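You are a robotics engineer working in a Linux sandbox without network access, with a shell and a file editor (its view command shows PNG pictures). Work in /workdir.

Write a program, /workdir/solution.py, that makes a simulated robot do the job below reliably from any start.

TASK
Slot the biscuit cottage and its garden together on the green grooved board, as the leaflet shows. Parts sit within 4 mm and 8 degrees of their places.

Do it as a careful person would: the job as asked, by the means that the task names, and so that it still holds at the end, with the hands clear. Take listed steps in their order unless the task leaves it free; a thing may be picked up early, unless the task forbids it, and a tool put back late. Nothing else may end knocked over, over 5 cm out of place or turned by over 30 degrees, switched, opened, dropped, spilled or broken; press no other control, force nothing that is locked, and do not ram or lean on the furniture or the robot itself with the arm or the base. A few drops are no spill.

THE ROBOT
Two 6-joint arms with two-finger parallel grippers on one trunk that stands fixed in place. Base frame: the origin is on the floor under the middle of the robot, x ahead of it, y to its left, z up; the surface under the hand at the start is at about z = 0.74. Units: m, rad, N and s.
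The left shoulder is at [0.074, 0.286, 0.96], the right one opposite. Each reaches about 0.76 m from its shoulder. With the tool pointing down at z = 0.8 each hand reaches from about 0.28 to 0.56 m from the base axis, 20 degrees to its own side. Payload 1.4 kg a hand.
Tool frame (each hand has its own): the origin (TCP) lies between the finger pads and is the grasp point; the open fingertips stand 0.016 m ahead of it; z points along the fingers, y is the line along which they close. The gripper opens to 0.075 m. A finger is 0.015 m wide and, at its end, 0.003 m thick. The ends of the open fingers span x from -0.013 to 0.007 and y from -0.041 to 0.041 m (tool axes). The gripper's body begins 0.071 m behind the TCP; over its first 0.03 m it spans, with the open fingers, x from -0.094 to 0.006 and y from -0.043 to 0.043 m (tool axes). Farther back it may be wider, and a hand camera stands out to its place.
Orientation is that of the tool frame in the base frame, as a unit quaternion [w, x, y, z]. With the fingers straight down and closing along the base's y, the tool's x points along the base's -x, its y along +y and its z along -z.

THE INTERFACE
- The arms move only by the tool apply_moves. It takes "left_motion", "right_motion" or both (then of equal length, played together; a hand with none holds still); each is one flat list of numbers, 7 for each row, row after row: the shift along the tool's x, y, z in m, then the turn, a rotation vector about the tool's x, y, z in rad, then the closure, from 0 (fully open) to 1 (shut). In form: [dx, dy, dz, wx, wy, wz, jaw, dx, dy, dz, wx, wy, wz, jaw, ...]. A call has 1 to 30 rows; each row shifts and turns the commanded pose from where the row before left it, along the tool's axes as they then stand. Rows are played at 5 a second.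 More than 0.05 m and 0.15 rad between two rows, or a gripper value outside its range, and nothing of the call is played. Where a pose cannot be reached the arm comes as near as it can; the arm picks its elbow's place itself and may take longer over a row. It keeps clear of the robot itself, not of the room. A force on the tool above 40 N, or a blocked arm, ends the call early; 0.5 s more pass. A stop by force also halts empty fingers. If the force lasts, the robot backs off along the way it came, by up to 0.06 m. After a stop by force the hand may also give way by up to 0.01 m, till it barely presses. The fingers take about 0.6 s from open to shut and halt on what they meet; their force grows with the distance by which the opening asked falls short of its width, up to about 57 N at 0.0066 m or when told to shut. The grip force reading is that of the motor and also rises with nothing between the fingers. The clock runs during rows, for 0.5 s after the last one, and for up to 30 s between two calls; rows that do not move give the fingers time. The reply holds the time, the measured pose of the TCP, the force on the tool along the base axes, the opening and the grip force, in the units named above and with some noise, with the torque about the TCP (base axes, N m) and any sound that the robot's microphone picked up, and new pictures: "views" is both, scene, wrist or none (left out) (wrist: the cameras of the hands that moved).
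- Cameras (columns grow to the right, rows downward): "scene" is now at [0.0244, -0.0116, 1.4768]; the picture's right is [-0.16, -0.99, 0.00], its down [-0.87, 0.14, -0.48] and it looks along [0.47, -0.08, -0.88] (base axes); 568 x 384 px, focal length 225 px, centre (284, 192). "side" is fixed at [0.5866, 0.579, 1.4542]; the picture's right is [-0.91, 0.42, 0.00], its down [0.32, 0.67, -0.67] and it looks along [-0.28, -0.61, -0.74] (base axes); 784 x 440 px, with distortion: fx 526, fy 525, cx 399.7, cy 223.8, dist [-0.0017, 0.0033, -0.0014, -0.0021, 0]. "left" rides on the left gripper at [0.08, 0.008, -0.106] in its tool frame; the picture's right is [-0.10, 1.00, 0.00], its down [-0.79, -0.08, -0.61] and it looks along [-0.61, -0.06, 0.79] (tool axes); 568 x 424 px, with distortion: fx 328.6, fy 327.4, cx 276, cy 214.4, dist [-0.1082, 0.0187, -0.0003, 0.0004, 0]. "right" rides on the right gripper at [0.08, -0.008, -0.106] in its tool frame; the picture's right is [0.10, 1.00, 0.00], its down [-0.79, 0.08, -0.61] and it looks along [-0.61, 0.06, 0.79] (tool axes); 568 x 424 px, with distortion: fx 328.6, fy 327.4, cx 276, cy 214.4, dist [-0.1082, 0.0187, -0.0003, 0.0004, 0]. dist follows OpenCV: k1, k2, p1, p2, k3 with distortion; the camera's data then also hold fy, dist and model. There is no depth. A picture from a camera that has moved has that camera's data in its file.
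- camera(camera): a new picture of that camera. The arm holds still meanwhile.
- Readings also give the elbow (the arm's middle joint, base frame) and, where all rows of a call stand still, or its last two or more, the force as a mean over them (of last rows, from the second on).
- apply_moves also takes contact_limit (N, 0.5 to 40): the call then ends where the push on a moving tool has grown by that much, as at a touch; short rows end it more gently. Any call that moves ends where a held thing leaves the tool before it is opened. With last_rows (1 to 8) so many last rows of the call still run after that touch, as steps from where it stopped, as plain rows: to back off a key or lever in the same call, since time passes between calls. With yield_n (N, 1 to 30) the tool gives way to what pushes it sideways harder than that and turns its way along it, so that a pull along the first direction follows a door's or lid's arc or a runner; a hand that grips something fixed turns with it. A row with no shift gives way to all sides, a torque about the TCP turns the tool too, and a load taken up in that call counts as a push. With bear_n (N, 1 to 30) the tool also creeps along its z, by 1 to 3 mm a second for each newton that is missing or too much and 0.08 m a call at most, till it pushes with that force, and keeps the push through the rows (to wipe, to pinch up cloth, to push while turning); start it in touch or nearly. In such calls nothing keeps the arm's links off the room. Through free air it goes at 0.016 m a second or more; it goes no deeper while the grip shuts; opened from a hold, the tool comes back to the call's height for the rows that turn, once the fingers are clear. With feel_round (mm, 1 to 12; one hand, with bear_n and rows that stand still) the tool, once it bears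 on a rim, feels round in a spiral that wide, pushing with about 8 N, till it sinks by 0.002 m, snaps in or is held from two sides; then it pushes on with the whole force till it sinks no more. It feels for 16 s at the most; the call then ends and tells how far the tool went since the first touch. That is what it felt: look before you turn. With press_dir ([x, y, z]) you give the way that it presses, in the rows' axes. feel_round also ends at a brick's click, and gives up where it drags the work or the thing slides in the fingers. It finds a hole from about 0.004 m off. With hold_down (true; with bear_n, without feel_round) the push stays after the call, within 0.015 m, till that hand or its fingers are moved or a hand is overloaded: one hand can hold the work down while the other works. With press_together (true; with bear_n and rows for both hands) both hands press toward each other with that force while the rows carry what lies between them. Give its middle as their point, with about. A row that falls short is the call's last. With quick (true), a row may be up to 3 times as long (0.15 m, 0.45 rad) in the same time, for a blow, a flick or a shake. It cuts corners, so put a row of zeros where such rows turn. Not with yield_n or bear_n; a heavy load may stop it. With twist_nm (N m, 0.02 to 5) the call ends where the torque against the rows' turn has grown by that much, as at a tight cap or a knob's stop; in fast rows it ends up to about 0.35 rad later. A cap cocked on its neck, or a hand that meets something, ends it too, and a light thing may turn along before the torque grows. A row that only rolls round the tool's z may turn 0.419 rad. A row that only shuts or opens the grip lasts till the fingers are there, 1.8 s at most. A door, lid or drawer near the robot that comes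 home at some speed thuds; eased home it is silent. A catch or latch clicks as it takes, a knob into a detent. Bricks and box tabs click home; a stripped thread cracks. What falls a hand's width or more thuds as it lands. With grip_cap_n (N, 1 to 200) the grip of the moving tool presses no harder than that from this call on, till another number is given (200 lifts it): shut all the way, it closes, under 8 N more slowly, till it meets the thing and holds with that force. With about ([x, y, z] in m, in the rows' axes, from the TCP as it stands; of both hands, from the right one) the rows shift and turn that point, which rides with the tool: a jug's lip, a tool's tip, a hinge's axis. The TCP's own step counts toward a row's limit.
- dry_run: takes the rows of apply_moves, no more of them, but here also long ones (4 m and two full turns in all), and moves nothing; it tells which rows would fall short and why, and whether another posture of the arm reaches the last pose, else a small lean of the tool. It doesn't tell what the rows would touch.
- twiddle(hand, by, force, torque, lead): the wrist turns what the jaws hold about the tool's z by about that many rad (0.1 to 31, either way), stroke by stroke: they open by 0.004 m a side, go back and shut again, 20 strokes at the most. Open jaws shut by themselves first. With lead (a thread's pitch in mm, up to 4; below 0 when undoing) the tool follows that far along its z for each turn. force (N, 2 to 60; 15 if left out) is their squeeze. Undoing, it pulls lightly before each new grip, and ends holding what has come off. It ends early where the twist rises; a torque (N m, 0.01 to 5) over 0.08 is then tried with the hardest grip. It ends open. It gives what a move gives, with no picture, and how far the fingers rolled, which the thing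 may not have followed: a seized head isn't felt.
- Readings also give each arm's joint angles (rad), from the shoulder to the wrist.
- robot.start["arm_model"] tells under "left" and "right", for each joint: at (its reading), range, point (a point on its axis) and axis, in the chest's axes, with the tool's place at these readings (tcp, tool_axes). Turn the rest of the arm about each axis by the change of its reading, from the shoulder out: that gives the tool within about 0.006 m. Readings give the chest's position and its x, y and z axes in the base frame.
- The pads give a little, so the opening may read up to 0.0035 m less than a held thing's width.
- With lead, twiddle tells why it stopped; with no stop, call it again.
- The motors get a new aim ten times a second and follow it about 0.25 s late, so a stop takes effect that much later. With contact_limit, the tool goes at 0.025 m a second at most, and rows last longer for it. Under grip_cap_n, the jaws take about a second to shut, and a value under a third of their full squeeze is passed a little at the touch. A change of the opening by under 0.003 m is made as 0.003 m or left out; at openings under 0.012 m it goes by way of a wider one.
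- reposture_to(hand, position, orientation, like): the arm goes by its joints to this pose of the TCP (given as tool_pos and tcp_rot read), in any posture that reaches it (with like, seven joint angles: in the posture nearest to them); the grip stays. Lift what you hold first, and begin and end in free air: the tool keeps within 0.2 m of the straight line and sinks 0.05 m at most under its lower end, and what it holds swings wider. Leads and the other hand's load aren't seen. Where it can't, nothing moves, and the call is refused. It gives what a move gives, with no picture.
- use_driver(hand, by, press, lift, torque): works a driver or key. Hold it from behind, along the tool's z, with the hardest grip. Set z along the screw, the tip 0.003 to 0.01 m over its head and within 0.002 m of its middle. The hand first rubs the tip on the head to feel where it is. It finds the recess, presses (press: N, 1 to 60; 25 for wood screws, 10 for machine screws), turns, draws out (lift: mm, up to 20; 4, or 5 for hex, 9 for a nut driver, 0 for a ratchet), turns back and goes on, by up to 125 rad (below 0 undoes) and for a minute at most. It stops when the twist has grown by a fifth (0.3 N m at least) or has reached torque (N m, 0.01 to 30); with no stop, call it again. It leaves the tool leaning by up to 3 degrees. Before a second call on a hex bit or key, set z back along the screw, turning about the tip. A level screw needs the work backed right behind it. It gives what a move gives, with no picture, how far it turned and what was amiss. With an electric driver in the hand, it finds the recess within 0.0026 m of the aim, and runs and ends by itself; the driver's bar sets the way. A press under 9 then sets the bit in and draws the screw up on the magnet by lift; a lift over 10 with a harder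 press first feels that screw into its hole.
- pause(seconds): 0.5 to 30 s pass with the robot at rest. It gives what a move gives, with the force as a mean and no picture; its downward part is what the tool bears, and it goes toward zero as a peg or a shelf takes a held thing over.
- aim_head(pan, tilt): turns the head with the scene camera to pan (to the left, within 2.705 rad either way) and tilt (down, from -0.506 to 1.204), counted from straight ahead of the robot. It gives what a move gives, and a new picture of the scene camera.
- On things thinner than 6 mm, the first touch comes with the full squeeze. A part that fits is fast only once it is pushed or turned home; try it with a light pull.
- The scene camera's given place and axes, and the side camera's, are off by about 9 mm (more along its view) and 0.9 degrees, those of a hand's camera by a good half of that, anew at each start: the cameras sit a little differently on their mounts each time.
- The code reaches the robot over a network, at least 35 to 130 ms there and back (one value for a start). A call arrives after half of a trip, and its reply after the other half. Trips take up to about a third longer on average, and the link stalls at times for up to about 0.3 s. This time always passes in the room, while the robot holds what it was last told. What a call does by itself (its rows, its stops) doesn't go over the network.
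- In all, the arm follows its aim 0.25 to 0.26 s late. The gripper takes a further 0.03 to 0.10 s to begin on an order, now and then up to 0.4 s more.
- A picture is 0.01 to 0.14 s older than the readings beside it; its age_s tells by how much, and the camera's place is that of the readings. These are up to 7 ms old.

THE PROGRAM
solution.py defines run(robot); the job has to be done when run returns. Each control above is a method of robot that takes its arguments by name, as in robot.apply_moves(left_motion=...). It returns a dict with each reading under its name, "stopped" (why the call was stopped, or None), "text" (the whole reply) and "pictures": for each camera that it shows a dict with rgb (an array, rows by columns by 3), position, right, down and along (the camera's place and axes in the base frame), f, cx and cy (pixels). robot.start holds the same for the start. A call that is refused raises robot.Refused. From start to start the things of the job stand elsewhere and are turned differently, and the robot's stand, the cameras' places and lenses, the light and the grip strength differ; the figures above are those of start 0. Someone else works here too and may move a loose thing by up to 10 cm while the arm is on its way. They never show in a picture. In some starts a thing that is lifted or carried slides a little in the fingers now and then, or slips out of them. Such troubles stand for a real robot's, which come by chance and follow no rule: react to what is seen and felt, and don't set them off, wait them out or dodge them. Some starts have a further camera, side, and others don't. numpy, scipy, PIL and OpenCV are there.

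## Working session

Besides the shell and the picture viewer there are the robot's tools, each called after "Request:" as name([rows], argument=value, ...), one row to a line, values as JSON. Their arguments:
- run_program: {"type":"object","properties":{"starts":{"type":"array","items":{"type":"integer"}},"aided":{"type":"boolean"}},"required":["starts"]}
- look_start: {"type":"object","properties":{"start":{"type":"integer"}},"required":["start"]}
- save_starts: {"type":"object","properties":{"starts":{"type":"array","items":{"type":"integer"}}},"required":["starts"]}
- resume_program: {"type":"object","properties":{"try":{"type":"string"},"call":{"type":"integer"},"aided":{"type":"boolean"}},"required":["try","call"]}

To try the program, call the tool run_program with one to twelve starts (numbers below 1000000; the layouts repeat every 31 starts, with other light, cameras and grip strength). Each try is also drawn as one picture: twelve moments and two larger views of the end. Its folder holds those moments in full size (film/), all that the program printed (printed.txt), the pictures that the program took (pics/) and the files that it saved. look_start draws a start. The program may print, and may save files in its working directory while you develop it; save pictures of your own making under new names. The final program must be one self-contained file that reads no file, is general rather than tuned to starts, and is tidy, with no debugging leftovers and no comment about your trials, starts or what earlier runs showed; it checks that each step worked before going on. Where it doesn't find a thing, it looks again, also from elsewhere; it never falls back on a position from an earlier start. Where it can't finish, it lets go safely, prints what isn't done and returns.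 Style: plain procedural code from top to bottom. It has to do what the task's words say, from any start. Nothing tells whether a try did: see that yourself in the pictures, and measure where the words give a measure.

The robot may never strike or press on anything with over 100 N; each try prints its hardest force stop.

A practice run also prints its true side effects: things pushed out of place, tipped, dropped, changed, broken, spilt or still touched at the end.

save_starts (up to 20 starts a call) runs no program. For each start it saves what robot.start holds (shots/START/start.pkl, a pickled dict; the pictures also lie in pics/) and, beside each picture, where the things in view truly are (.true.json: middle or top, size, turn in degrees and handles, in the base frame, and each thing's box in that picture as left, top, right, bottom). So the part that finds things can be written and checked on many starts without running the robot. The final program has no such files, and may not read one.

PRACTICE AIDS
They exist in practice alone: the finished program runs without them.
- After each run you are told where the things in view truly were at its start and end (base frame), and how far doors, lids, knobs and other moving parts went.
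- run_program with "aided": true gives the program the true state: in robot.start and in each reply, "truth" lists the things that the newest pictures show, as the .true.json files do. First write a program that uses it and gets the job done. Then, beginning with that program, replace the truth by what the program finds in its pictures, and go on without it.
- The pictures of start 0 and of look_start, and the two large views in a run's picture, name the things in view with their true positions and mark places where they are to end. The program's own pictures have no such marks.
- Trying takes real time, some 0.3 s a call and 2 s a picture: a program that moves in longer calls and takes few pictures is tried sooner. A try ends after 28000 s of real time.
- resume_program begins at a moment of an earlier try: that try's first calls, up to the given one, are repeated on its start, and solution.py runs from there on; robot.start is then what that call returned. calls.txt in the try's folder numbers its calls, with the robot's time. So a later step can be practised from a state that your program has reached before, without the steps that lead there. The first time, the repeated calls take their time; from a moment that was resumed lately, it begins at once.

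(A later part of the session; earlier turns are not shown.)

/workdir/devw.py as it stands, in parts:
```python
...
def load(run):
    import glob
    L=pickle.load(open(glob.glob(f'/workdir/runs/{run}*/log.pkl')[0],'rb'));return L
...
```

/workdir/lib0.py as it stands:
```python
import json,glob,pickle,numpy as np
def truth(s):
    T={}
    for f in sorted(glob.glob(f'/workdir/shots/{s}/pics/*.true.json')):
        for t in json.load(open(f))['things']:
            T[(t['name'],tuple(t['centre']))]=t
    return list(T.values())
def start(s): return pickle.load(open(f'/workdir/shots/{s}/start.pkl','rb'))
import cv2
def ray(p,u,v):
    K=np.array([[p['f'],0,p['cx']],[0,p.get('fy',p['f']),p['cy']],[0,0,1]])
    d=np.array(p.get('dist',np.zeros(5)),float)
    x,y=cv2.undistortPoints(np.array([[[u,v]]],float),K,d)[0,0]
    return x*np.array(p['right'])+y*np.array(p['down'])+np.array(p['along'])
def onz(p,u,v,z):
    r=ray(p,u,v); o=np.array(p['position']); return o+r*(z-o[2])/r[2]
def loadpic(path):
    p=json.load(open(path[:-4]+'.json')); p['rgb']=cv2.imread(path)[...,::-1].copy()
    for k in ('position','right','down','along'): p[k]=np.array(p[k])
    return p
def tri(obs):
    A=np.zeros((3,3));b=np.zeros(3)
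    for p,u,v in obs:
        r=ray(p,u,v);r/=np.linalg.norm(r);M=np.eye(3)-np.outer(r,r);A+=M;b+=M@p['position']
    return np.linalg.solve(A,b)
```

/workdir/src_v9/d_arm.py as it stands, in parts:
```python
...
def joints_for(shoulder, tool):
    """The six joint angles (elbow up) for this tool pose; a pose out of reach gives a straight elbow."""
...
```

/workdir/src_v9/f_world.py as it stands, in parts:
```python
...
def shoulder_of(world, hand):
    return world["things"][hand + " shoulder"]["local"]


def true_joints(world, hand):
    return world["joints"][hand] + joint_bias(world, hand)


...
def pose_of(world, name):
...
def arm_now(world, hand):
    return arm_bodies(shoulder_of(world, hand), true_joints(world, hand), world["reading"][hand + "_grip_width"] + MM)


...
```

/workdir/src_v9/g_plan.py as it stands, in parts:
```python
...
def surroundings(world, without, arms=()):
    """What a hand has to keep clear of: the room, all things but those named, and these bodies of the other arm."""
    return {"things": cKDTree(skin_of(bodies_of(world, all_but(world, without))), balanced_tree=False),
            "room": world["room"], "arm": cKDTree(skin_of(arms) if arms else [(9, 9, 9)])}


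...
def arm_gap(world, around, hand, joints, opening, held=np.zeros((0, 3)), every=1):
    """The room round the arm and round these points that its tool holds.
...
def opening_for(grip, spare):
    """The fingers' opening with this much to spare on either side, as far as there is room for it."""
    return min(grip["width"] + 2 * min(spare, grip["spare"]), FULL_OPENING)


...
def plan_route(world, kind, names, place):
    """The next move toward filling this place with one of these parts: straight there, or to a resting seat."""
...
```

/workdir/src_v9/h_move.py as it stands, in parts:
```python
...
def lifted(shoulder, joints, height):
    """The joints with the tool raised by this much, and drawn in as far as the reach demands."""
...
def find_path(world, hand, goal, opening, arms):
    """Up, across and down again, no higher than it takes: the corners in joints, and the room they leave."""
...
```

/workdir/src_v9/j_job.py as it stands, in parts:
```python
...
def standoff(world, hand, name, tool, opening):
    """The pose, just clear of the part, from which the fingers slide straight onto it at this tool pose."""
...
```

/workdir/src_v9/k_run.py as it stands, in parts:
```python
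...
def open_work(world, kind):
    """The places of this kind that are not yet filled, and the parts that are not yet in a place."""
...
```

```bash
cd /workdir && cat src/h_move.py src/g_plan.py
```

```text
# ---------------------------------------------------------------- moving

PARK = {hand: joints_for(SHOULDER[hand], shift(0.33, y, 1.15) @ turn(y=-1.0) @ DOWN)
        for hand, y in zip(HANDS, (0.33, -0.31))}
LEVERS = np.array([0.5, 0.5, 0.45, 0.3, 0.22, 0.13])
MOST_LEAD, ARM_ROOM = 14 * MM, 22 * MM


def as_read(world, hand, joints):
    """The pose that the tool reads when the joints truly stand at these angles."""
    return links_at(SHOULDER[hand], joints - joint_bias(world, hand))[-1]


def lead_of(world, hand):
    """How far the commanded pose lies from where the tool has come to rest, in the tool's axes."""
    return to_six(inv(read_pose(world["reading"], hand)) @ world["aim"][hand])


def slackness(world, hand):
    """How many times farther than usual the tool trails its command, now that the arm is stretched so far."""
    return max(1.0, (np.linalg.norm((pose_of(world, hand) - SHOULDER[hand])[:2, 3]) / 0.46) ** 2)


def between(start, end, step):
    six = to_six(inv(start) @ end)
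    count = int(np.ceil(max(np.linalg.norm(six[:3]) / step, np.linalg.norm(six[3:]) / min(0.145, 5 * step), 1)))
    return [start @ from_six(six * (i + 1) / count) for i in range(count)]


def play(world, hand, aims, step=0.03, **options):
    """Leads the commanded pose through these aims and lets the arm come to rest; False where it was cut short."""
    poses = [world["aim"][hand]]
    for aim in aims:
        poses += between(poses[-1], aim, step)
    rows = [[*to_six(inv(a) @ b), world["jaw"][hand]] for a, b in zip(poses, poses[1:] + poses[-1:])]
    for first in range(0, len(rows), 30):
        reply = world["robot"].apply_moves(**{hand + "_motion": np.ravel(rows[first:first + 30]).tolist()}, **options)
        take_reading(world, reply)
        if reply["stopped"] or "out of reach" in reply["text"]:
            world["aim"][hand] = read_pose(reply, hand)
            return False
    world["aim"][hand] = poses[-1]
    return True


def set_opening(world, hand, opening):
    world["jaw"][hand] = float(np.clip(1 - opening / FULL_OPENING, 0, 1))


def shortened(vector, most):
    return vector * min(1, most / (np.linalg.norm(vector) + 1e-9))


def arms_apart(world, hand, joints):
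    """How far this arm, at these joint angles, is from the other one: as the arms truly stand or as they read."""
    stands = {hand: joints, other(hand): true_joints(world, other(hand))}
    true = [arm_bodies(shoulder_of(world, each), stands[each], FULL_OPENING) for each in HANDS]
    read = [arm_bodies(SHOULDER[each], stands[each] - joint_bias(world, each), FULL_OPENING) for each in HANDS]
    return min(cKDTree(skin_of(left)).query(skin_of(right), distance_upper_bound=0.1)[0].min() for left, right in (true, read))


def make_way(world, hand, joints, wanted=ARM_ROOM):
    """Parks the other hand, if it is empty and this arm would come nearer than wanted; False if it is still in the way."""
    if arms_apart(world, hand, joints) >= wanted:
        return True
    if not children(world, other(hand)):
        park(world, other(hand))
    return arms_apart(world, hand, joints) >= ARM_ROOM


def glide(world, hand, goal, step=6 * MM):
    """Goes straight to this tool pose, keeping the lead that the joints' friction needs but no more."""
    make_way(world, hand, joints_for(shoulder_of(world, hand), goal))
    lead, axes = lead_of(world, hand), read_pose(world["reading"], hand)[:3, :3]
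    ahead, slack = axes @ lead[:3], slackness(world, hand)
    ahead = np.r_[shortened(ahead[:2], 4.5 * MM * np.sqrt(slack)), shortened(ahead[2:], 7 * MM * slack)]
    lead = np.r_[ahead @ axes, shortened(lead[3:], 1.5 * DEG)]
    joints = np.clip(joints_for(shoulder_of(world, hand), goal) - joint_bias(world, hand), JOINT_LOW, JOINT_HIGH)
    return play(world, hand, [links_at(SHOULDER[hand], joints)[-1] @ from_six(lead)], step)


def reach(world, hand, goal, tolerance, tries=4):
    """Glides to this tool pose until the readings agree; False if it is held up.

    The tolerance is one length, or three in the tool's axes."""
    for _ in range(tries):
        miss = to_six(inv(goal) @ pose_of(world, hand))
        if (np.abs(miss[:3]) < tolerance).all() and np.abs(miss[3:]).max() < 1.5 * DEG:
            break
        if not glide(world, hand, goal) or np.linalg.norm(lead_of(world, hand)[:3]) > MOST_LEAD * slackness(world, hand):
            return False
    return True


def relax(world, hand):
    """Takes the push off the tool."""
    play(world, hand, [read_pose(world["reading"], hand)])


def sway(world, hand, first, second):
    """Leads the tool twice round the ellipse with these half axes, while its push stays."""
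    points = [np.sin(angle) * first + np.cos(angle) * second for angle in np.arange(25) * np.pi / 6]
    return play(world, hand, [shift(*point) @ world["aim"][hand] for point in points] + [world["aim"][hand]])


def lifted(shoulder, joints, height):
    """The joints with the tool raised by this much, and drawn in as far as the reach demands."""
    tool = links_at(shoulder, joints)[-1]
    inward = unit((shoulder - tool)[:3, 3] * (1, 1, 0))
    for back in np.arange(0, 0.17, 0.02) if height else ():
        joints = joints_for(shoulder, shift(*(UP * height + inward * back)) @ tool)
        joints = np.clip(joints, JOINT_LOW + 0.12, JOINT_HIGH - 0.12)
        if joints[2] > 0.65:
            break
    return joints


def joint_line(start, end, step):
    count = int(np.ceil(np.linalg.norm((end - start) * LEVERS) / step + 1e-6))
    return [start + (end - start) * (i + 1) / count for i in range(count)]


def room_along(world, around, hand, start, end, opening, floor):
    """The least room round the arm and what it holds on this line of joints; it stops looking below floor."""
    held = carry(inv(pose_of(world, hand)), np.r_[np.zeros((0, 3)), *(
        skin_of(bodies_of(world, [name]))[::4] for name in children(world, hand))])
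    room, line = FAR, joint_line(start, end, 0.022)
    for joints in line[::4] + line[2::4] + line[1::2]:
        room = min(room, arm_gap(world, around, hand, joints, opening, held, 2))
        if room <= floor:
            break
    return room


def find_path(world, hand, goal, opening, arms):
    """Up, across and down again, no higher than it takes: the corners in joints, and the room they leave."""
    around, shoulder, ends = surroundings(world, children(world, hand), arms), shoulder_of(world, hand), []
    for joints in (true_joints(world, hand), goal):
        floor = min(room_along(world, around, hand, joints, joints, opening, -1), 8 * MM) - 3 * MM
        vias = {height: lifted(shoulder, joints, height) for height in (0, 0.025, 0.05, 0.085, 0.12, 0.17)}
        ends.append([])
        for height, via in vias.items():
            if room_along(world, around, hand, ends[-1][-1][1] if ends[-1] else via, via, opening, floor) <= floor:
                break
            ends[-1].append((height, via))
    paths = [(a + b, [first, last]) for a, first in ends[0] for b, last in ends[1]]
    paths += [(1 + a + b, [first, PARK[hand], last]) for a, first in ends[0][-2:] for b, last in ends[1][-2:]]
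    first, last = (end[-1][1] for end in ends)
    for mix in world["random"].random((16, 7)):
        paths.append((2, [first, lifted(shoulder, first + (last - first) * mix[:6], 0.01 + 0.2 * mix[6]), last]))
    best, most = None, 0.0
    for effort, vias in sorted(paths, key=lambda path: path[0]):
        if most > (28 if effort < 2 else 14) * MM:
            break
        room = FAR
        for a, b in zip(vias, vias[1:]):
            room = min(room, room_along(world, around, hand, a, b, opening, most + 2 * MM)) if room > most + 2 * MM else 0
        if room > most + 2 * MM:
            best, most = vias + [goal], room
    return best, most


def travel(world, hand, goal, opening=None):
    """Takes the arm through free air to these joint angles; an empty other hand makes way if need be.

    Nothing holds the tool back there, so a long lead at the end means that the command has drifted."""
    width = max(opening or 0, world["reading"][hand + "_grip_width"])
    if not (goal is PARK[hand] or make_way(world, hand, goal, 60 * MM) or park(world, hand) and make_way(world, hand, goal)):
        return False
    path, room = find_path(world, hand, goal, width, arm_now(world, other(hand)))
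    if room < 20 * MM and goal is not PARK[hand] and not children(world, other(hand)) and not parked(world, other(hand)):
        park(world, other(hand))
        path, room = find_path(world, hand, goal, width, arm_now(world, other(hand)))
    if room < 5 * MM:
        return False
    if opening is not None:
        set_opening(world, hand, opening)
    line = [true_joints(world, hand)]
    for corner, step in zip(path, (0.025, *[0.05] * (len(path) - 2), 0.02)):
        if np.abs(corner - line[-1]).max() > 1e-3:
            line += joint_line(line[-1], corner, step) + [corner]
    arrived = play(world, hand, [as_read(world, hand, joints) for joints in line[1:]], 0.048)
    if np.linalg.norm(lead_of(world, hand)[:3]) > 10 * MM * slackness(world, hand):
        world["aim"][hand] = read_pose(world["reading"], hand)
    return arrived


def parked(world, hand):
    return np.abs(true_joints(world, hand) - PARK[hand]).max() < 0.15


def park(world, hand):
    return parked(world, hand) or travel(world, hand, PARK[hand])


def park_both(world):
    """Draws both hands back, whichever of them is in the other's way."""
    for hand in HANDS + HANDS[:1]:
        park(world, hand)
# ---------------------------------------------------------------- keeping clear

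ARM_PADS = np.concatenate([np.full(len(solid["skin"]), solid["pad"])
                           for body in arm_bodies(np.eye(4), np.zeros(6), 0) for solid in body["solids"]])
HAND_POINTS = len(skin_of(arm_bodies(np.eye(4), np.zeros(6), 0)[:4]))
UP = np.array([0.0, 0.0, 1.0])
FAR, ROBOT_FRONT = 0.04, 0.115
ROBOT_PLATE = np.array([(-1, -0.45, 0.797), (0.168, 0.45, 0.854)])


def other(hand):
    return HANDS[1 - HANDS.index(hand)]


def mark_room(world):
    """Boxes to keep out of: the table, the robot's plate and mast, the wall, and what may stand left of and behind the kit."""
    points = np.r_[world["corners"], skin_of(bodies_of(world, PLATES))]
    points = points[points[:, 2] > TABLE_Z / 2]
    world["corners"] = np.array([points.min(0), points.max(0)])
    back, left = world["corners"][1, :2] + (0.015, 0.04)
    world["room"] = np.array(
        [[(-1, -1, 0), (2, 1, TABLE_Z - 0.008)], ROBOT_PLATE,
         [(-1, -0.05, 0), (0.01, 0.05, 2)], [(-1, -2, 0), (2, world["wall"] - 2 * MM, 2)],
         [(0.15, left, 0), (2, 1, TABLE_Z + 0.02)], [(pose_of(world, "house rack")[0, 3] - 0.09, left + 0.025, 0), (2, 1, 0.9)]]
        + [[(back + 0.4 * height, world["leaflet"], 0), (2, 1, TABLE_Z + height + 0.06)] for height in np.arange(0, 0.25, 0.03)])


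def is_free(world, point):
    """Whether the table at this point lies outside the boxes to keep out of."""
    point = np.r_[point[:2], TABLE_Z + 0.01]
    return not ((world["room"][:, 0] < point) & (point < world["room"][:, 1])).all(1).any()


def surroundings(world, without, arms=()):
    """What a hand has to keep clear of: the room, all things but those named, and these bodies of the other arm."""
    return {"things": cKDTree(skin_of(bodies_of(world, all_but(world, without))), balanced_tree=False),
            "room": world["room"], "arm": cKDTree(skin_of(arms) if arms else [(9, 9, 9)])}


def box_gap(points, box):
    outside = points - np.clip(points, *box)
    return np.sqrt(np.einsum("ij,ij->i", outside, outside).min())


def gap(around, points, pads):
    """The least distance of these padded points from the surroundings, up to FAR."""
    low, high, least = points.min(0) - FAR, points.max(0) + FAR, FAR
    for tree, margin in ((around["things"], 0.0), (around["arm"], 0.02)):
        limit = least + margin + pads
        near = ((points > tree.mins - limit[:, None]) & (points < tree.maxes + limit[:, None])).all(1)
        if near.any():
            away = tree.query(points[near], eps=0.1, distance_upper_bound=limit[near].max())[0]
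            least = min(least, (away - pads[near]).min() - margin)
    for box in around["room"][((around["room"][:, 0] < high) & (around["room"][:, 1] > low)).all(1)]:
        least = min(least, box_gap(points, box))
    return least


def arm_gap(world, around, hand, joints, opening, held=np.zeros((0, 3)), every=1):
    """The room round the arm and round these points that its tool holds.

    The robot keeps off its own plate by its readings, so there the arm also counts as it reads."""
    arm = arm_bodies(shoulder_of(world, hand), joints, opening)
    skin = skin_of(arm)
    room = gap(around, np.r_[skin[::every], carry(arm[2]["pose"], held)], np.r_[ARM_PADS[::every], np.zeros(len(held))])
    if box_gap(skin[::9], ROBOT_PLATE) < 2 * FAR:
        read = skin_of(arm_bodies(SHOULDER[hand], joints - joint_bias(world, hand), opening))
        room = min(room, box_gap(read, ROBOT_PLATE) - 4 * MM)
    return min(room, skin[:HAND_POINTS, 0].min() - ROBOT_FRONT)


def strain(world, hand, tool):
    """The cost of a tool pose near the arm's limits; infinite beyond them."""
    joints = joints_for(shoulder_of(world, hand), tool) - joint_bias(world, hand)
    spare = leeway(joints)
    return 6 * max(0.0, 0.16 - spare) + 2 * max(0.0, 1.0 - joints[2]) if spare > 0.04 else np.inf


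# ---------------------------------------------------------------- choosing a grip

# Where the fingers may close on two edges of a biscuit: the frame of the touch, the width (mm) and the cost.
# A wall is held between its slots, a gable between its peg and the lower side of a tab.
EDGE_GRIPS = {kind: [(shift(z=z * MM), width, cost) for z, width, cost in grips] for kind, grips in {
    "wall": [(57, 60.8, 0.5)], "cleft tree": [(58, 43, 0), (36, 58, 0.1)], "pointed tree": [(58, 43, 0), (36, 58, 0.2)],
    "toadstool": [(25, 44, 0)], "frog": [(38, 42, 0)], "gate": [(27, 44, 0), (33, 44, 0.3)],
    "fence": [(25, 68, 0), (31, 68, 0.3)]}.items()}
EDGE_GRIPS["gable"] = [(shift(z=100 * MM) @ turn(y=side * SLOPE) @ spot(side * 18.5, 0, 10.5, 0), 62, 0) for side in (-1, 1)]
FINGER_ROOM = {"wall": 2.4}
# x and z (mm) of spots where they may pinch its faces, and the cost: held so, it can swivel in the fingers.
FACE_GRIPS = {
    "wall": [(0, 50, 1.0), (18, 50, 1.1), (47, 48, 1.6)], "gable": [(0, 86, 1.0), (22, 76, 1.2), (45, 55, 1.7)],
    "cleft tree": [(11, 58, 1.0), (19, 42, 1.2)], "pointed tree": [(17, 47, 1.2), (22, 32, 1.4)],
    "toadstool": [(0, 39, 1.0)], "frog": [(0, 42, 1.0)], "gate": [(0, 37, 1.0)], "fence": [(0, 30, 1.0), (17, 30, 1.2)],
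}
# How far above its place (mm) a part first meets what takes it.
ENTRY = {"gable": 60, "pointed tree": 72, "roof": 13, "gumdrop": 10}
HOVER = 9 * MM
DETOUR = 1.5


def grip_at(tool, width, cost, spare=40, rough=False, skew=0.0):
    """A grip: the tool's pose in the part's frame, the width held and the room for a finger.

    A rough grip only serves to fetch a part; a skew one turns it by that angle as the fingers shut."""
    return {"tool": tool @ turn(x=skew), "width": width * MM, "cost": cost + 4 * abs(skew), "spare": spare * MM,
            "rough": rough, "skew": skew}


def grips_for(kind):
    """The ways to hold a part. A gumdrop by the wall or far away can only be pinched askew, to fetch it."""
    grips = []
    for lean in np.arange(-70, 71, 7) * DEG:
        tool, cost, dip = turn(y=lean) @ DOWN, 0.8 * lean ** 2, abs(np.sin(lean))
        for touch, width, extra in EDGE_GRIPS.get(kind, []):
            grips.append(grip_at(touch @ spot(0, 0, 3 * dip * (kind == "gable"), 90) @ tool @ shift(z=-6 * MM),
                                 width, cost + extra, FINGER_ROOM.get(kind, 40)))
        for x, z, extra in FACE_GRIPS.get(kind, []):
            grips += [grip_at(spot(side * x, 0, z, 0) @ tool, 8, cost + extra) for side in (-1, 1)[not x:]]
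        if kind == "roof" and abs(lean) < 50 * DEG:
            grips += [grip_at(spot(x, 0, 0.5 + z + 6.5 * dip, 0) @ tool @ shift(z=-FINGERTIP), 58, 2 * cost + abs(x) / 40 + z)
                      for x, z in ((-14, 0), (0, 0), (14, 0), (0, 2))]
        if kind == "gumdrop" and -57 * DEG < lean < 36 * DEG:
            grips.append(grip_at(shift(z=9.5 * MM) @ tool @ shift(z=(7 - 4 * dip) * MM - FINGERTIP), 24, cost, 6))
            for askew in np.array([-17, -9, 9, 17]) * DEG:
                height = 18.5 * abs(np.sin(askew)) + (4 - dip) * np.cos(lean) + 6.5 * dip
                grips.append(grip_at(shift(z=height * MM) @ turn(x=askew) @ tool @ shift(z=(4 - dip) * MM - FINGERTIP),
                                     24, cost + 14 * askew ** 2, 3.5, True))
    return grips


def fallen_grips_for(kind):
    """Further ways to hold a biscuit that has fallen.

    Flat on the table, its edges leave room only for the fingertips' corners; propped up, it can be pinched by its rim."""
    grips = [grip_at(touch @ spot(0, -2 * side, 0, 90) @ turn(y=side * lean) @ DOWN
                     @ shift(x=-6.5 * MM * side * min(4 * np.cos(lean), 1), z=-FINGERTIP),
                     width, 1 + extra, FINGER_ROOM.get(kind, 40))
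             for touch, width, extra in EDGE_GRIPS.get(kind, []) for side in (-1, 1)
             for lean in np.r_[34:77:7, 90, 104, 118] * DEG]
    if kind == "roof":
        grips += [grip_at(spot(x, 0, 4, 0) @ turn(y=lean) @ DOWN @ shift(z=3.5 * MM - FINGERTIP), 58, 1 + abs(x) / 40, rough=True)
                  for x in (0, -14, 14, -28, 28, -42, 42, -50, 50) for lean in np.arange(-84, 85, 14) * DEG]
    for heading in () if kind == "gumdrop" else np.arange(-90, 91, 15) * DEG:
        ray = shift(*SKINS[kind].mean(0)) @ SHAPES[kind][0]["frame"] @ turn(z=heading)
        skin = carry(inv(ray), SKINS[kind])
        rim = ray @ shift(x=skin[np.abs(skin[:, 1]) < 4 * MM, 0].max() - 12 * MM)
        grips += [grip_at(rim @ turn(z=slant) @ turn(y=-90 * DEG) @ turn(z=roll) @ shift(z=-FINGERTIP), 8, 2.5, 6.5, True, skew)
                  for slant, roll, skew in np.radians(list(product((-50, -20, 20, 50), (-90, 90), (-16, 0, 16))))]
    return grips


def clear_of_palm(kind, grips):
    part, palm = cKDTree(SKINS[kind]), skin_of([{"pose": np.eye(4), "solids": PALM + HAND_CAMERA}])
    return [grip for grip in grips if part.query(carry(grip["tool"], palm))[0].min() > 10 * MM]


GRIPS = {kind: clear_of_palm(kind, grips_for(kind)) for kind in ORDER}
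FALLEN_GRIPS = {kind: clear_of_palm(kind, fallen_grips_for(kind)) for kind in ORDER}


def likenesses(kind):
    """The turns that leave a part looking the same."""
    count = 24 if kind == "gumdrop" else 2
    return [turn(z=2 * np.pi * i / count) for i in range(count)]


def misfit(world, name, pose):
    """How far a part is from this pose: its middle in mm, and its turn in degrees."""
    kind, off = world["things"][name]["kind"], inv(pose) @ pose_of(world, name)
    middle = (SKINS[kind].min(0) + SKINS[kind].max(0)) / 2
    turned = min(np.linalg.norm(to_six(off @ likeness)[3:]) for likeness in likenesses(kind))
    return np.linalg.norm(carry(off, middle) - middle) / MM, (np.arccos(min(off[2, 2], 1)) if kind == "gumdrop" else turned) / DEG


def sits_at(world, name, pose):
    away, turned = misfit(world, name, pose)
    return away < 3.5 and turned < 7


def in_place(world, name):
    return any(sits_at(world, name, pose_of(world, "board") @ place) for place in PLACES[world["things"][name]["kind"]])


def has_fallen(seat):
    """Whether a loose part lies on its side or on top of something."""
    return seat["parent"] is None and (seat["local"][2, 2] < np.cos(3 * DEG) or seat["local"][2, 3] > TABLE_Z + 3 * MM)


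def opening_for(grip, spare):
    """The fingers' opening with this much to spare on either side, as far as there is room for it."""
    return min(grip["width"] + 2 * min(spare, grip["spare"]), FULL_OPENING)


def way_out(pose):
    """The direction in which a part leaves the seat that it has in this pose."""
    return pose[:3, 2] if pose[2, 2] > 0.7 else UP


def seat_at(parent, local, entry, cost=0.0, tilt=np.eye(4), name=None):
    """A seat that a part meets entry above it; it is let go there, displaced by tilt."""
    return {"parent": parent, "local": local, "entry": entry, "cost": cost, "tilt": tilt, "name": name}


def seats_for(kind, place):
    """Where the hand needs it, a roof is hooked over its tabs too flat, or a foot set in its groove askew."""
    if kind == "roof":
        hinge = shift(y=29 * MM)
        tilts = [(8 * angle, hinge @ turn(x=-angle) @ inv(hinge)) for angle in np.array([0, 5, 9, 13, 17]) * DEG]
    else:
        angles = (0,) if kind in ENTRY else (0, -4, 4, -7, 7)
        tilts = [(abs(angle) / 4, shift(z=abs(angle) * MM / 4) @ turn(x=angle * DEG)) for angle in angles]
    return [seat_at("board", place, ENTRY.get(kind, RAIL) * MM, cost, tilt) for cost, tilt in tilts]


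def stations(world, hand, grip, kind, seats):
    """Each way in which the hand reaches one of these seats with this grip, cheapest first."""
    found, tips = [], np.array(box_corners((-6 * MM, 6 * MM), (-grip["width"] / 2, grip["width"] / 2), [FINGERTIP]))
    for seat in seats:
        pose = pose_of(world, seat["parent"]) @ seat["local"]
        for likeness in () if grip["rough"] and seat["parent"] else likenesses(kind):
            low = pose @ seat["tilt"] @ likeness @ grip["tool"]
            high = shift(*way_out(pose) * (seat["entry"] + HOVER)) @ low
            cost = strain(world, hand, low) if carry(low, tips)[:, 2].min() > TABLE_Z - MM else np.inf
            cost = max(cost, strain(world, hand, high)) if np.isfinite(cost) else cost
            if np.isfinite(cost):
                found.append(dict(seat, likeness=likeness, tools=(low, high), cost=cost + seat["cost"]))
    return sorted(found, key=lambda station: station["cost"])


def best_station(world, around, hand, found, opening, budget):
    """The cheapest of these stations once the room round the hand is counted in."""
    best = None
    for station in found:
        if station["cost"] >= budget:
            break
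        room = min(arm_gap(world, around[station["name"]], hand, joints_for(shoulder_of(world, hand), tool), opening)
                   for tool in station["tools"])
        cost = station["cost"] + (max(0.0, 8 * MM - room) / (5 * MM)) ** 2
        if room > 1.5 * MM and cost < budget:
            best, budget = dict(station, cost=cost), cost
    return best


def plan_move(world, kind, sources, targets):
    """The best hand and grip for taking a part from one of the sources to one of the targets; None if there is none."""
    options, fallen = [], any(has_fallen(seat) for seat in sources)
    around = {seat["name"]: surroundings(world, [seat["name"]]) for seat in sources}
    for hand in HANDS:
        for grip in GRIPS[kind] + FALLEN_GRIPS[kind] * fallen:
            picks = stations(world, hand, grip, kind, sources)
            if fallen and not best_station(world, around, hand, picks, opening_for(grip, 8 * MM), np.inf):
                continue
            places = picks and stations(world, hand, grip, kind, targets)
            if places:
                grip = dict(grip, cost=grip["cost"] + sum(
                    failed["hand"] == hand and np.trace(inv(failed["grip"]["tool"]) @ grip["tool"]) > 3.9
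                    for failed in world["failed"]))
                options.append((grip["cost"] + picks[0]["cost"] + places[0]["cost"], hand, grip, picks, places))
    best = {"cost": np.inf}
    for least, hand, grip, picks, places in sorted(options, key=lambda option: option[0]):
        if least >= best["cost"]:
            break
        budget = best["cost"] - grip["cost"]
        pick = best_station(world, around, hand, picks, opening_for(grip, 8 * MM), budget - places[0]["cost"])
        place = pick and best_station(world, {**around, None: around[pick["name"]]}, hand, places,
                                      opening_for(grip, 4 * MM), budget - pick["cost"])
        if place:
            best = {"cost": grip["cost"] + pick["cost"] + place["cost"], "hand": hand, "grip": grip,
                    "pick": pick, "place": place, "targets": targets}
    return best if "hand" in best else None


def resting_pose(kind):
    """How a thing lies on the table, about its middle."""
    return shift(z=4 * MM) @ UPRIGHT @ shift(z=-SKINS[kind][:, 2].mean()) if kind in HALF_OUTLINES else np.eye(4)


def groove_seats(kind):
    """The grooves in which a standing biscuit could wait for a second grip."""
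    return [seat_at(parent, spot(x, y, top, heading), RAIL * MM)
            for parent, top, grooves in [("board", LAWN_TOP, BOARD_GROOVES),
                                         *((rack, RACK_TOP, RACK_GROOVES[rack]) for rack in RACK_GROOVES)]
            for owner, x, y, heading in grooves if GROOVE_LENGTH[owner] > GROOVE_LENGTH.get(kind, np.inf) - 4]


def table_seats(world, kind, cost=0.0, headings=(0, 45, 90, 135), rest=np.eye(4)):
    return [seat_at(None, shift(world["front"] + x, y, TABLE_Z) @ turn(z=heading * DEG) @ rest, 0.0, cost)
            for x in (0.05, 0.1, 0.15, 0.22) for y in np.arange(-0.3, 0.31, 0.05)
            for heading in headings[:1 if kind == "gumdrop" else None]]


def vacant(world, kind, seats):
    """Those of these seats where the part would touch nothing else."""
    things = surroundings(world, [name for hand in HANDS for name in children(world, hand)])["things"]
    above_rails = SKINS[kind][SKINS[kind][:, 2] > (RAIL + 8) * MM]
    return [seat for seat in seats if things.query(carry(pose_of(world, seat["parent"]) @ seat["local"],
                                                         above_rails if seat["parent"] else SKINS[kind]))[0].min() > 7 * MM]


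def seats_of(world, names):
    return [seat_at(world["things"][name]["parent"], world["things"][name]["local"], RAIL * MM, name=name) for name in names]


def waiting_seats(world, kind):
    """Free grooves and spots on the table where a part can stand."""
    return vacant(world, kind, groove_seats(kind) + table_seats(world, kind, 2))


def dumping_seats(world, name):
    """Free spots on the table where a part can be put down just as it hangs in the fingers."""
    kind, skin = world["things"][name]["kind"], skin_of(bodies_of(world, [name]))
    rest = shift(*-skin[:, :2].mean(0), -skin[:, 2].min()) @ pose_of(world, name)
    return vacant(world, kind, table_seats(world, kind, 0, range(0, 360, 45), rest))


def lying_seats(world, kind):
    """Free spots where a part can lie, top toward the robot: let go there flat, or still raised about one of its sides."""
    rest, tilts = resting_pose(kind), [(0.0, np.eye(4))]
    for heading, angle in product((0, 90, 180, 270), (30, 60)):
        side = inv(rest) @ turn(z=heading * DEG)
        hinge = side @ shift(x=carry(inv(side), SKINS[kind])[:, 0].max())
        tilts.append((angle / 30, hinge @ turn(y=angle * DEG) @ inv(hinge)))
    return [dict(seat, cost=cost, tilt=tilt) for cost, tilt in tilts
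            for seat in vacant(world, kind, table_seats(world, kind, 0, (-135, -90, -45), rest))]


def plan_righting(world, kind, sources):
    """A move that stands a fallen part up anywhere or else first lays it down where that can be done."""
    upright, flat = waiting_seats(world, kind), lying_seats(world, kind)
    plan = plan_move(world, kind, sources, upright)
    for _ in range(0 if plan else 8):
        plan = plan_move(world, kind, sources, flat)
        if plan is None:
            break
        laid = plan["place"]["local"]
        if plan_move(world, kind, [seat_at(None, laid, 0.0)], upright):
            return dict(plan, targets=[seat for seat in flat if (seat["local"] == laid).all()])
        flat, plan = [seat for seat in flat if np.abs(seat["local"] - laid).max() > 0.05], None
    return plan


def plan_route(world, kind, names, place):
    """The next move toward filling this place with one of these parts: straight there, or to a resting seat."""
    sources = seats_of(world, names)
    best = plan_move(world, kind, sources, seats_for(kind, place))
    if best is None or best["cost"] > 2 * DETOUR:
        rests = []
        for seat in vacant(world, kind, groove_seats(kind) or table_seats(world, kind)):
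            onward = plan_move(world, kind, [seat], seats_for(kind, place))
            if onward:
                rests.append(dict(seat, cost=onward["cost"] + DETOUR))
        first = plan_move(world, kind, sources, rests)
        if first and (best is None or first["cost"] < best["cost"]):
            best = first
    return plan_righting(world, kind, sources) if best is None and has_fallen(sources[0]) else best
```

```bash
cd /workdir && cat devw.py | head -60; cat res.py; cat plantest.py; cat src/i_look.py | sed -n '1,140p'
```

```text
from core import *
from lib0 import start,truth
import pickle
def kind_of(t): return t['name'].replace(' biscuit','').replace('grooved ','')
def rack_pose(T,rack):
    ks={k for k,*_ in RACK_GROOVES[rack]};P=[t for t in T if kind_of(t) in ks]
    yaw=np.median([t['yaw'] for t in P]);R=turn(z=yaw*DEG)
    u=[t for t in P if sum(k==kind_of(t) for k,*_ in RACK_GROOVES[rack])==sum(kind_of(q)==kind_of(t) for q in P)]
    c=np.mean([t['centre'] for t in u],0);m=np.mean([(x,y,0) for k,x,y,_ in RACK_GROOVES[rack] if k in map(kind_of,u)],0)*MM
    return shift(*(c-carry(R,m))[:2],TABLE_Z)@R
class Fake:
    def __init__(s,st): s.start=st
def true_world(st,T=None,robot=None,s=(.5,.4)):
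    T=T or st['truth'];w=new_world(robot or Fake(st));n=0
    for t in T:
        p=shift(*t['centre'][:2],TABLE_Z)@turn(z=t['yaw']*DEG)
        if kind_of(t)=='board': put(w,'board','board',None,p,on_table(*s))
        if kind_of(t)=='roof': n+=1;put(w,f'roof {n}','roof',None,p,on_table(*s))
    for r in RACK_GROOVES: put_rack(w,r,rack_pose(T,r),on_table(*s))
    return w
def view_of(w,r,c):
    v=make_view(r['pictures'][c]);v['camera']=c+' camera'
    if c not in HANDS and v['camera'] not in w['things']: put(w,v['camera'],None,None,v['pose'],HEAD_ERROR)
    v['pose']=pose_of(w,v['camera']);return v
def show(w,v,names=None,z=2,**k):
    v['pose']=pose_of(w,v['camera']);names=names or all_but(w,[])
    return draw(v,bodies_of(w,names),occluders(w,v['camera'],names),z=z,flip=v['camera'].split()[0] in HANDS,**k)
def load(run):
    import glob
    L=pickle.load(open(glob.glob(f'/workdir/runs/{run}*/log.pkl')[0],'rb'));return L
def at(L,i,key='world'):
    import copy
    e=L[i];w=copy.deepcopy(e.get(key,e['world']));p=dict(e['pic']);p['rgb']=cv2.imdecode(p['rgb'],1)
    v=make_view(p);v['camera']=e['camera']+' camera';v['pose']=pose_of(w,v['camera'])
    w['lens']={}
    for h in HANDS:
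        q=dict(next(x for x in L if x['camera']==h)['pic']);q['rgb']=cv2.imdecode(q['rgb'],1);w['lens'][h]=make_view(q)
    return w,v
import sys
open('/workdir/solution.py','w').write(f'''import sys; sys.path.insert(0,'/workdir')
import devrun,core
from core import *
def body(robot):
    w,kind=devrun.restore(robot,'{sys.argv[1]}',{sys.argv[2]})
    for k in ORDER[ORDER.index(kind):][:{sys.argv[3]}]:
        if not core.build(w,k): break
def run(robot): devrun.main(robot,body)
''')
"""kinematic plan test: plantest.py SEED [layouts or run names]; rakes are simulated"""
from devw import *
import time,sys,json,core,glob,copy
from multiprocessing import Pool
def desc(kind,p):
    T=p['grip']['tool'];lean=np.degrees(np.arctan2(T[2,0],-T[2,2]))
    t=to_six(p['place']['tilt'])[3]/DEG
    return '%s%s%s%+03d%s%s %.1f'%(kind[:2],p['hand'][0].upper(),'f' if p['grip']['width']<.012 else 'e',round(lean),'t%d'%-round(t) if abs(t)>1 else '','r'*p['grip']['rough'],p['cost'])
OUT=[]
def rake(w,n,axis,d):
    r=next(plan_rake(w,n,axis,d),None)
    if r is None: return False
    P=pose_of(w,n);way=P[:3,:3]@axis;z=(P@r[1])[:3,2]
    OUT.append('RAKE %s %s %.0fmm@%.0f z%.0f'%(n[:2],r[0][0],d*1e3,np.degrees(np.arctan2(way[1],way[0])),np.degrees(np.arccos(-z[2]))))
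    w['things'][n]['local']=shift(*way*d)@P;w['drawn']+=way*d*(n=='board');return True
def take(w,p):
    k=w['things'][p['pick']['name']]['kind'];direct=any(p['place']['local'] is q for q in PLACES[k])
    if p['cost']>2.2 or not direct or abs(p['place']['tilt'][2,1])>.05: OUT.append(desc(k,p)+('' if direct else '>'))
    put(w,p['pick']['name'],k,p['place']['parent'],p['place']['local'],GROOVE_PLAY);return True
core.rake=rake;core.take=take;core.deliver=lambda w,p:True
def world_of(s,seed):
    if '_' in s:
        w=copy.deepcopy(pickle.load(open(glob.glob(f'/workdir/runs/{s}*/steps.pkl')[0],'rb'))[0]['world']);w['drawn']=np.zeros(3);return w
    s=int(s);st=start(s);w=true_world(st,truth(s));lay=json.load(open('/workdir/layout.json'))[str(s)];w['wall']=lay['wall'];w['leaflet']=lay['leaflet'];mark_room(w);rng=np.random.default_rng(s+seed*100)
    for h in HANDS: w['bias'][h+' error']=rng.normal(0,.025,6)
    for i,(x,y) in enumerate(lay['gum']): put(w,f'gumdrop {i+1}','gumdrop',None,shift(x,max(y,lay['wall']+.014),.74),on_table(1,1))
    return w
def one(s):
    w=world_of(s,int(sys.argv[1]));w['front']=skin_of(bodies_of(w,children(w,None)))[:,0].min();OUT.clear();t0=time.time();b=pose_of(w,'board').copy()
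    for kind in ORDER:
        if not build(w,kind): OUT.append(kind+' ******')
    return_board(w)
    return '%s %.2f %4d '%(s,b[0,3],np.degrees(np.arctan2(b[1,0],b[0,0])))+'|'.join(OUT)+' %ds'%(time.time()-t0)
if __name__=='__main__':
    for l in Pool(2).imap(one,sys.argv[2:] or list(map(str,range(31)))): print(l,flush=True)
# ---------------------------------------------------------------- looking for things

NUDGED = (on_table(3, 2), on_table(10, 7))
UNSETTLED = (spread(3, 3, 5, 5, 5, 4),)
SETTLED, PROPPED = spread(0.8, 0.8, 0.8, 1.5, 1, 1), spread(4, 4, 4, 6, 6, 6)
CELL = 3 * MM
NOWHERE = shift(0.4, 0, 0)
HEAD_SQUARES = [(0.42, -0.32), (0.42, 0), (0.42, 0.32), (0.66, -0.32)], 0.24


def look(world, camera):
    """A new view from this camera."""
    view = make_view(world["robot"].camera(camera=camera)["pictures"][camera])
    view["camera"] = camera + " camera"
    if view["camera"] not in world["things"]:
        put(world, view["camera"], None, None, view["pose"], HEAD_ERROR)
    view["pose"] = pose_of(world, view["camera"])
    return view


def painted(view, bodies, points):
    """The colour, as its difference from the mat's, that the bodies show toward each of these points."""
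    eye = view["pose"][:3, 3]
    paint = cast(bodies, eye, unit(points.reshape(-1, 3) - eye))[1].reshape(points.shape[:2])
    return tones(RGB)[paint, 1:] - tones(RGB[PAINT["mat"]])[1:], paint


def level_grid(middle, half, z):
    line = np.arange(-round(half / CELL), round(half / CELL) + 1) * CELL
    return np.stack(np.meshgrid(middle[0] + line, middle[1] + line, [z], indexing="ij"), -1)[:, :, 0]


def resembles(seen, paint, least):
    """Where these colours are this paint's, at no less than this share of its strength."""
    colour = (tones(RGB[paint]) - tones(RGB[PAINT["mat"]]))[1:]
    share = np.clip(seen @ colour / (colour @ colour + 1e-6), least, 1.3)
    return np.linalg.norm(seen - share[..., None] * colour, axis=-1) < 0.06 + 0.18 * np.linalg.norm(colour)


def widened(mask):
    return cv2.dilate(mask.astype(np.uint8), np.ones((5, 5))) > 0


def unexplained(world, view, names, grid):
    """The picture's colours on this grid, blank wherever things other than those named account for them."""
    _, paint = painted(view, occluders(world, view["camera"], names), grid)
    pixels = project(view, grid.reshape(-1, 3)).reshape(*grid.shape[:2], 2)
    seen = sample(view["tones"], pixels)[..., 1:]
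    shown = in_picture(view, pixels, 1) & (paint != PAINT["finger"])
    whites = view["tones"][(view["tones"][..., 0] > np.median(view["tones"][..., 0]))
                           & (np.abs(view["tones"][..., 1:]).max(-1) < 0.2)]
    seen = seen - (np.median(whites[:, 1:], axis=0) if len(whites) else 0)
    for number in np.unique(paint):
        shown &= ~(resembles(seen, number, 0) & widened(paint == number))
    return (seen * shown[..., None]).astype(np.float32)


def sightings(world, view, name, rest, middle, half):
    """The likeliest poses of a thing that lies as rest does, near middle; best first, each with its score."""
    names = [name, *children(world, name)]
    bodies = [dict(body, pose=inv(pose_of(world, name)) @ body["pose"]) for body in bodies_of(world, names)]
    skin = carry(rest, skin_of(bodies[name in RACK_GROOVES:]))
    radius, level = np.linalg.norm(skin[:, :2], axis=1).max() + 0.01, TABLE_Z + skin[:, 2].mean()
    patch = level_grid(middle, radius, level)
    seen = unexplained(world, view, names, level_grid(middle, half + radius, level))
    kind = world["things"][name]["kind"]
    found = []
    for heading in np.arange(0, {"gumdrop": 1, "roof": 180}.get(kind, 360), 6 if radius > 0.09 else 10) * DEG:
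        pose = shift(*middle[:2], TABLE_Z) @ turn(z=heading) @ rest
        colours, _ = painted(view, [dict(body, pose=pose @ body["pose"]) for body in bodies], patch)
        colours = cv2.GaussianBlur(colours, (0, 0), 0.8)
        mask = cv2.dilate((np.abs(colours).max(-1) > 0.1).astype(np.float32), np.ones((7, 7)))
        score = 2 * cv2.matchTemplate(seen, colours, cv2.TM_CCORR) / (
            cv2.matchTemplate((seen ** 2).sum(-1), mask, cv2.TM_CCORR) + (colours ** 2).sum() + 1e-6)
        for cell in np.argwhere((score == cv2.dilate(score, np.ones((9, 9)))) & (score > 0.3)):
            found.append((score[tuple(cell)], shift(*(cell - (np.array(score.shape) - 1) / 2) * CELL) @ pose))
    return sorted(found, key=lambda sighting: -sighting[0])


def greenness(world, view, xs, ys):
    """How green the table's plane looks on this grid; masked where it is hidden."""
    grid = np.stack(np.meshgrid(xs, ys, [TABLE_Z], indexing="ij"), -1)[:, :, 0]
    pixels = project(view, grid.reshape(-1, 3)).reshape(*grid.shape[:2], 2)
    hidden = painted(view, occluders(world, view["camera"], []), grid)[1] != PAINT["mat"]
    hidden = cv2.dilate(hidden.astype(np.uint8), np.ones((3, 21))) | ~in_picture(view, pixels, 1)
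    return np.ma.array(-sample(view["tones"], pixels)[..., 1], mask=hidden)


def measure_room(world, view):
    """Finds the wall, where the green table ends on the right, and follows the leaflet's right edge down to its foot."""
    view["pose"], ys = pose_of(world, view["camera"]), np.arange(-0.64, 0.1, MM)
    green = greenness(world, view, np.arange(0.3, 0.7, 0.01), ys)
    rise = np.median([np.convolve(row, np.hanning(15), "same") for row in np.diff(green).filled(0)], axis=0)
    edge = rise[:np.searchsorted(ys, -0.38)].argmax()
    grey, mint = np.ma.median(green[:, edge - 15:edge - 8]), np.ma.median(green[:, edge + 8:edge + 15])
    mark_room(world)
    behind = greenness(world, view, world["corners"][1, 0] + np.arange(0.13, 0, -0.005), ys)[:, edge + 20:]
    ends = [ys[edge + 20 + (np.convolve(white, np.ones(10), "same") > 5).argmax()]
            for white in (np.abs(behind - grey) < (mint - grey) / 2).filled(False)]
    foot = np.median(ends[:5])
    for end in ends[5:]:
        foot = end if -2 * MM < end - foot < 8 * MM else foot
    world["wall"], world["leaflet"] = ys[edge], foot - 8 * MM
    mark_room(world)


def distinct(found, count):
    """The first few of these sightings that differ in place or heading."""
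    kept = []
    for score, pose in sorted(found, key=lambda sighting: -sighting[0]):
        if all(np.linalg.norm(pose[:3, 3] - k[:3, 3]) > 0.02 or pose[:3, 0] @ k[:3, 0] < 0.8 for _, k in kept):
            kept.append((score, pose))
    return kept[:count]


def viewpoints(world, hand, point, distances, elevations, count=600):
    """Random reachable joint angles at which the hand's camera has this point in the clear part of its picture."""
    random, mount = world["random"], world["things"][hand + " camera"]["local"]
    bearing = np.arctan2(*(point - SHOULDER[hand][:3, 3])[1::-1])
    for _ in range(count):
        sight = turn(z=bearing + random.uniform(-1.9, 1.9)) @ turn(y=np.pi / 2 + random.uniform(*elevations) * DEG)
        camera = (shift(*point) @ sight @ shift(z=-random.uniform(*distances)) @ turn(z=random.uniform(-np.pi, np.pi))
                  @ turn(x=-random.uniform(6, 20) * DEG))
        if strain(world, hand, camera @ inv(mount)) < 0.3:
            yield joints_for(shoulder_of(world, hand), camera @ inv(mount)), camera


def watch(world, hand, names, distances=(0.2, 0.36), elevations=(20, 60), unlike=None):
    """Moves this hand to where its camera sees the most of these things, and otherwise than from the point unlike."""
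    if children(world, hand):
        return False
    movers = bodies_of(world, names)
    around = surroundings(world, [], arm_now(world, other(hand)))
    others = bodies_of(world, all_but(world, names)) + arm_now(world, other(hand))
    shoulder, middle, choices = shoulder_of(world, hand), skin_of(movers).mean(0), []
    for joints, camera in viewpoints(world, hand, middle, distances, elevations, 3000):
        if arm_gap(world, around, hand, joints, FULL_OPENING) > 20 * MM:
            edges = visible_edges(dict(world["lens"][hand], pose=camera), movers,
                                  others + arm_bodies(shoulder, joints, FULL_OPENING)[:3])
            sight = unit(middle - camera[:3, 3])
```

```bash
cd /workdir && cat > t.py <<'E'
from devw import *
import time
S=pickle.load(open('runs/058_start127/steps.pkl','rb'))
print([(s['call'],s['kind']) for s in S][-5:])
w=[s for s in S if s['call']==449][0]['world']
print(w['wall'],pose_of(w,'gumdrop 1')[:3,3],pose_of(w,'garden rack')[:3,3],w['leaflet'],w['corners'])
w['failed']=[]
places,names=open_work(w,'gumdrop')
p=plan_route(w,'gumdrop',names,places[0])
hand,grip,name=p['hand'],p['grip'],p['pick']['name']
opening,tool=opening_for(grip,8*MM),p['pick']['likeness']@grip['tool']
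planned=pose_of(w,name)@tool
so=standoff(w,hand,name,planned,opening)
print(np.round(planned,3),np.round(so,3),opening)
sh=shoulder_of(w,hand);goal=joints_for(sh,so)
around=surroundings(w,[],arm_now(w,'left'))
width=max(opening,w['reading']['right_grip_width'])
for o in (opening,width):
  print('open',o,'room at goal',arm_gap(w,around,hand,goal,o),'now',arm_gap(w,around,hand,true_joints(w,hand),o))
  for h in (0,.025,.05,.085,.12,.17):
    print(h,arm_gap(w,around,hand,lifted(sh,goal,h),o))
  print(find_path(w,hand,goal,o,arm_now(w,'left'))[1])
pickle.dump(w,open('/tmp/w127.pkl','wb'))
E
python3 t.py
```

```text
[(366, 'toadstool'), (399, 'frog'), (439, 'gumdrop'), (449, 'gumdrop'), (451, 'cleft tree')]
-0.44799999999999984 [ 0.52270749 -0.42141639  0.74000009] [ 0.4150594  -0.29448128  0.73999881] -0.3069999999999997 [[ 0.19405482 -0.38616544  0.73901348]
 [ 0.54864849  0.32859421  0.75701319]]
[[-0.893  0.121  0.433  0.518]
 [-0.025  0.949 -0.315 -0.418]
 [-0.449 -0.292 -0.844  0.761]
 [ 0.     0.     0.     1.   ]] [[-0.893  0.121  0.433  0.5  ]
 [-0.025  0.949 -0.315 -0.405]
 [-0.449 -0.292 -0.844  0.795]
 [ 0.     0.     0.     1.   ]] 0.031
open 0.031 room at goal 0.020104738844079484 now 0.04
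0 0.020104738844079484
0.025 0.020104738472929096
0.05 0.02010473858126799
0.085 0.02010473873294244
0.12 0.020104738884616835
0.17 0.020104739101294677
0.016043429901439532
open 0.0744 room at goal 0.0 now 0.03638778979175837
0 0.0
0.025 0.0
0.05 0.0
0.085 0.0
0.12 0.0
0.17 0.0
0.0
```

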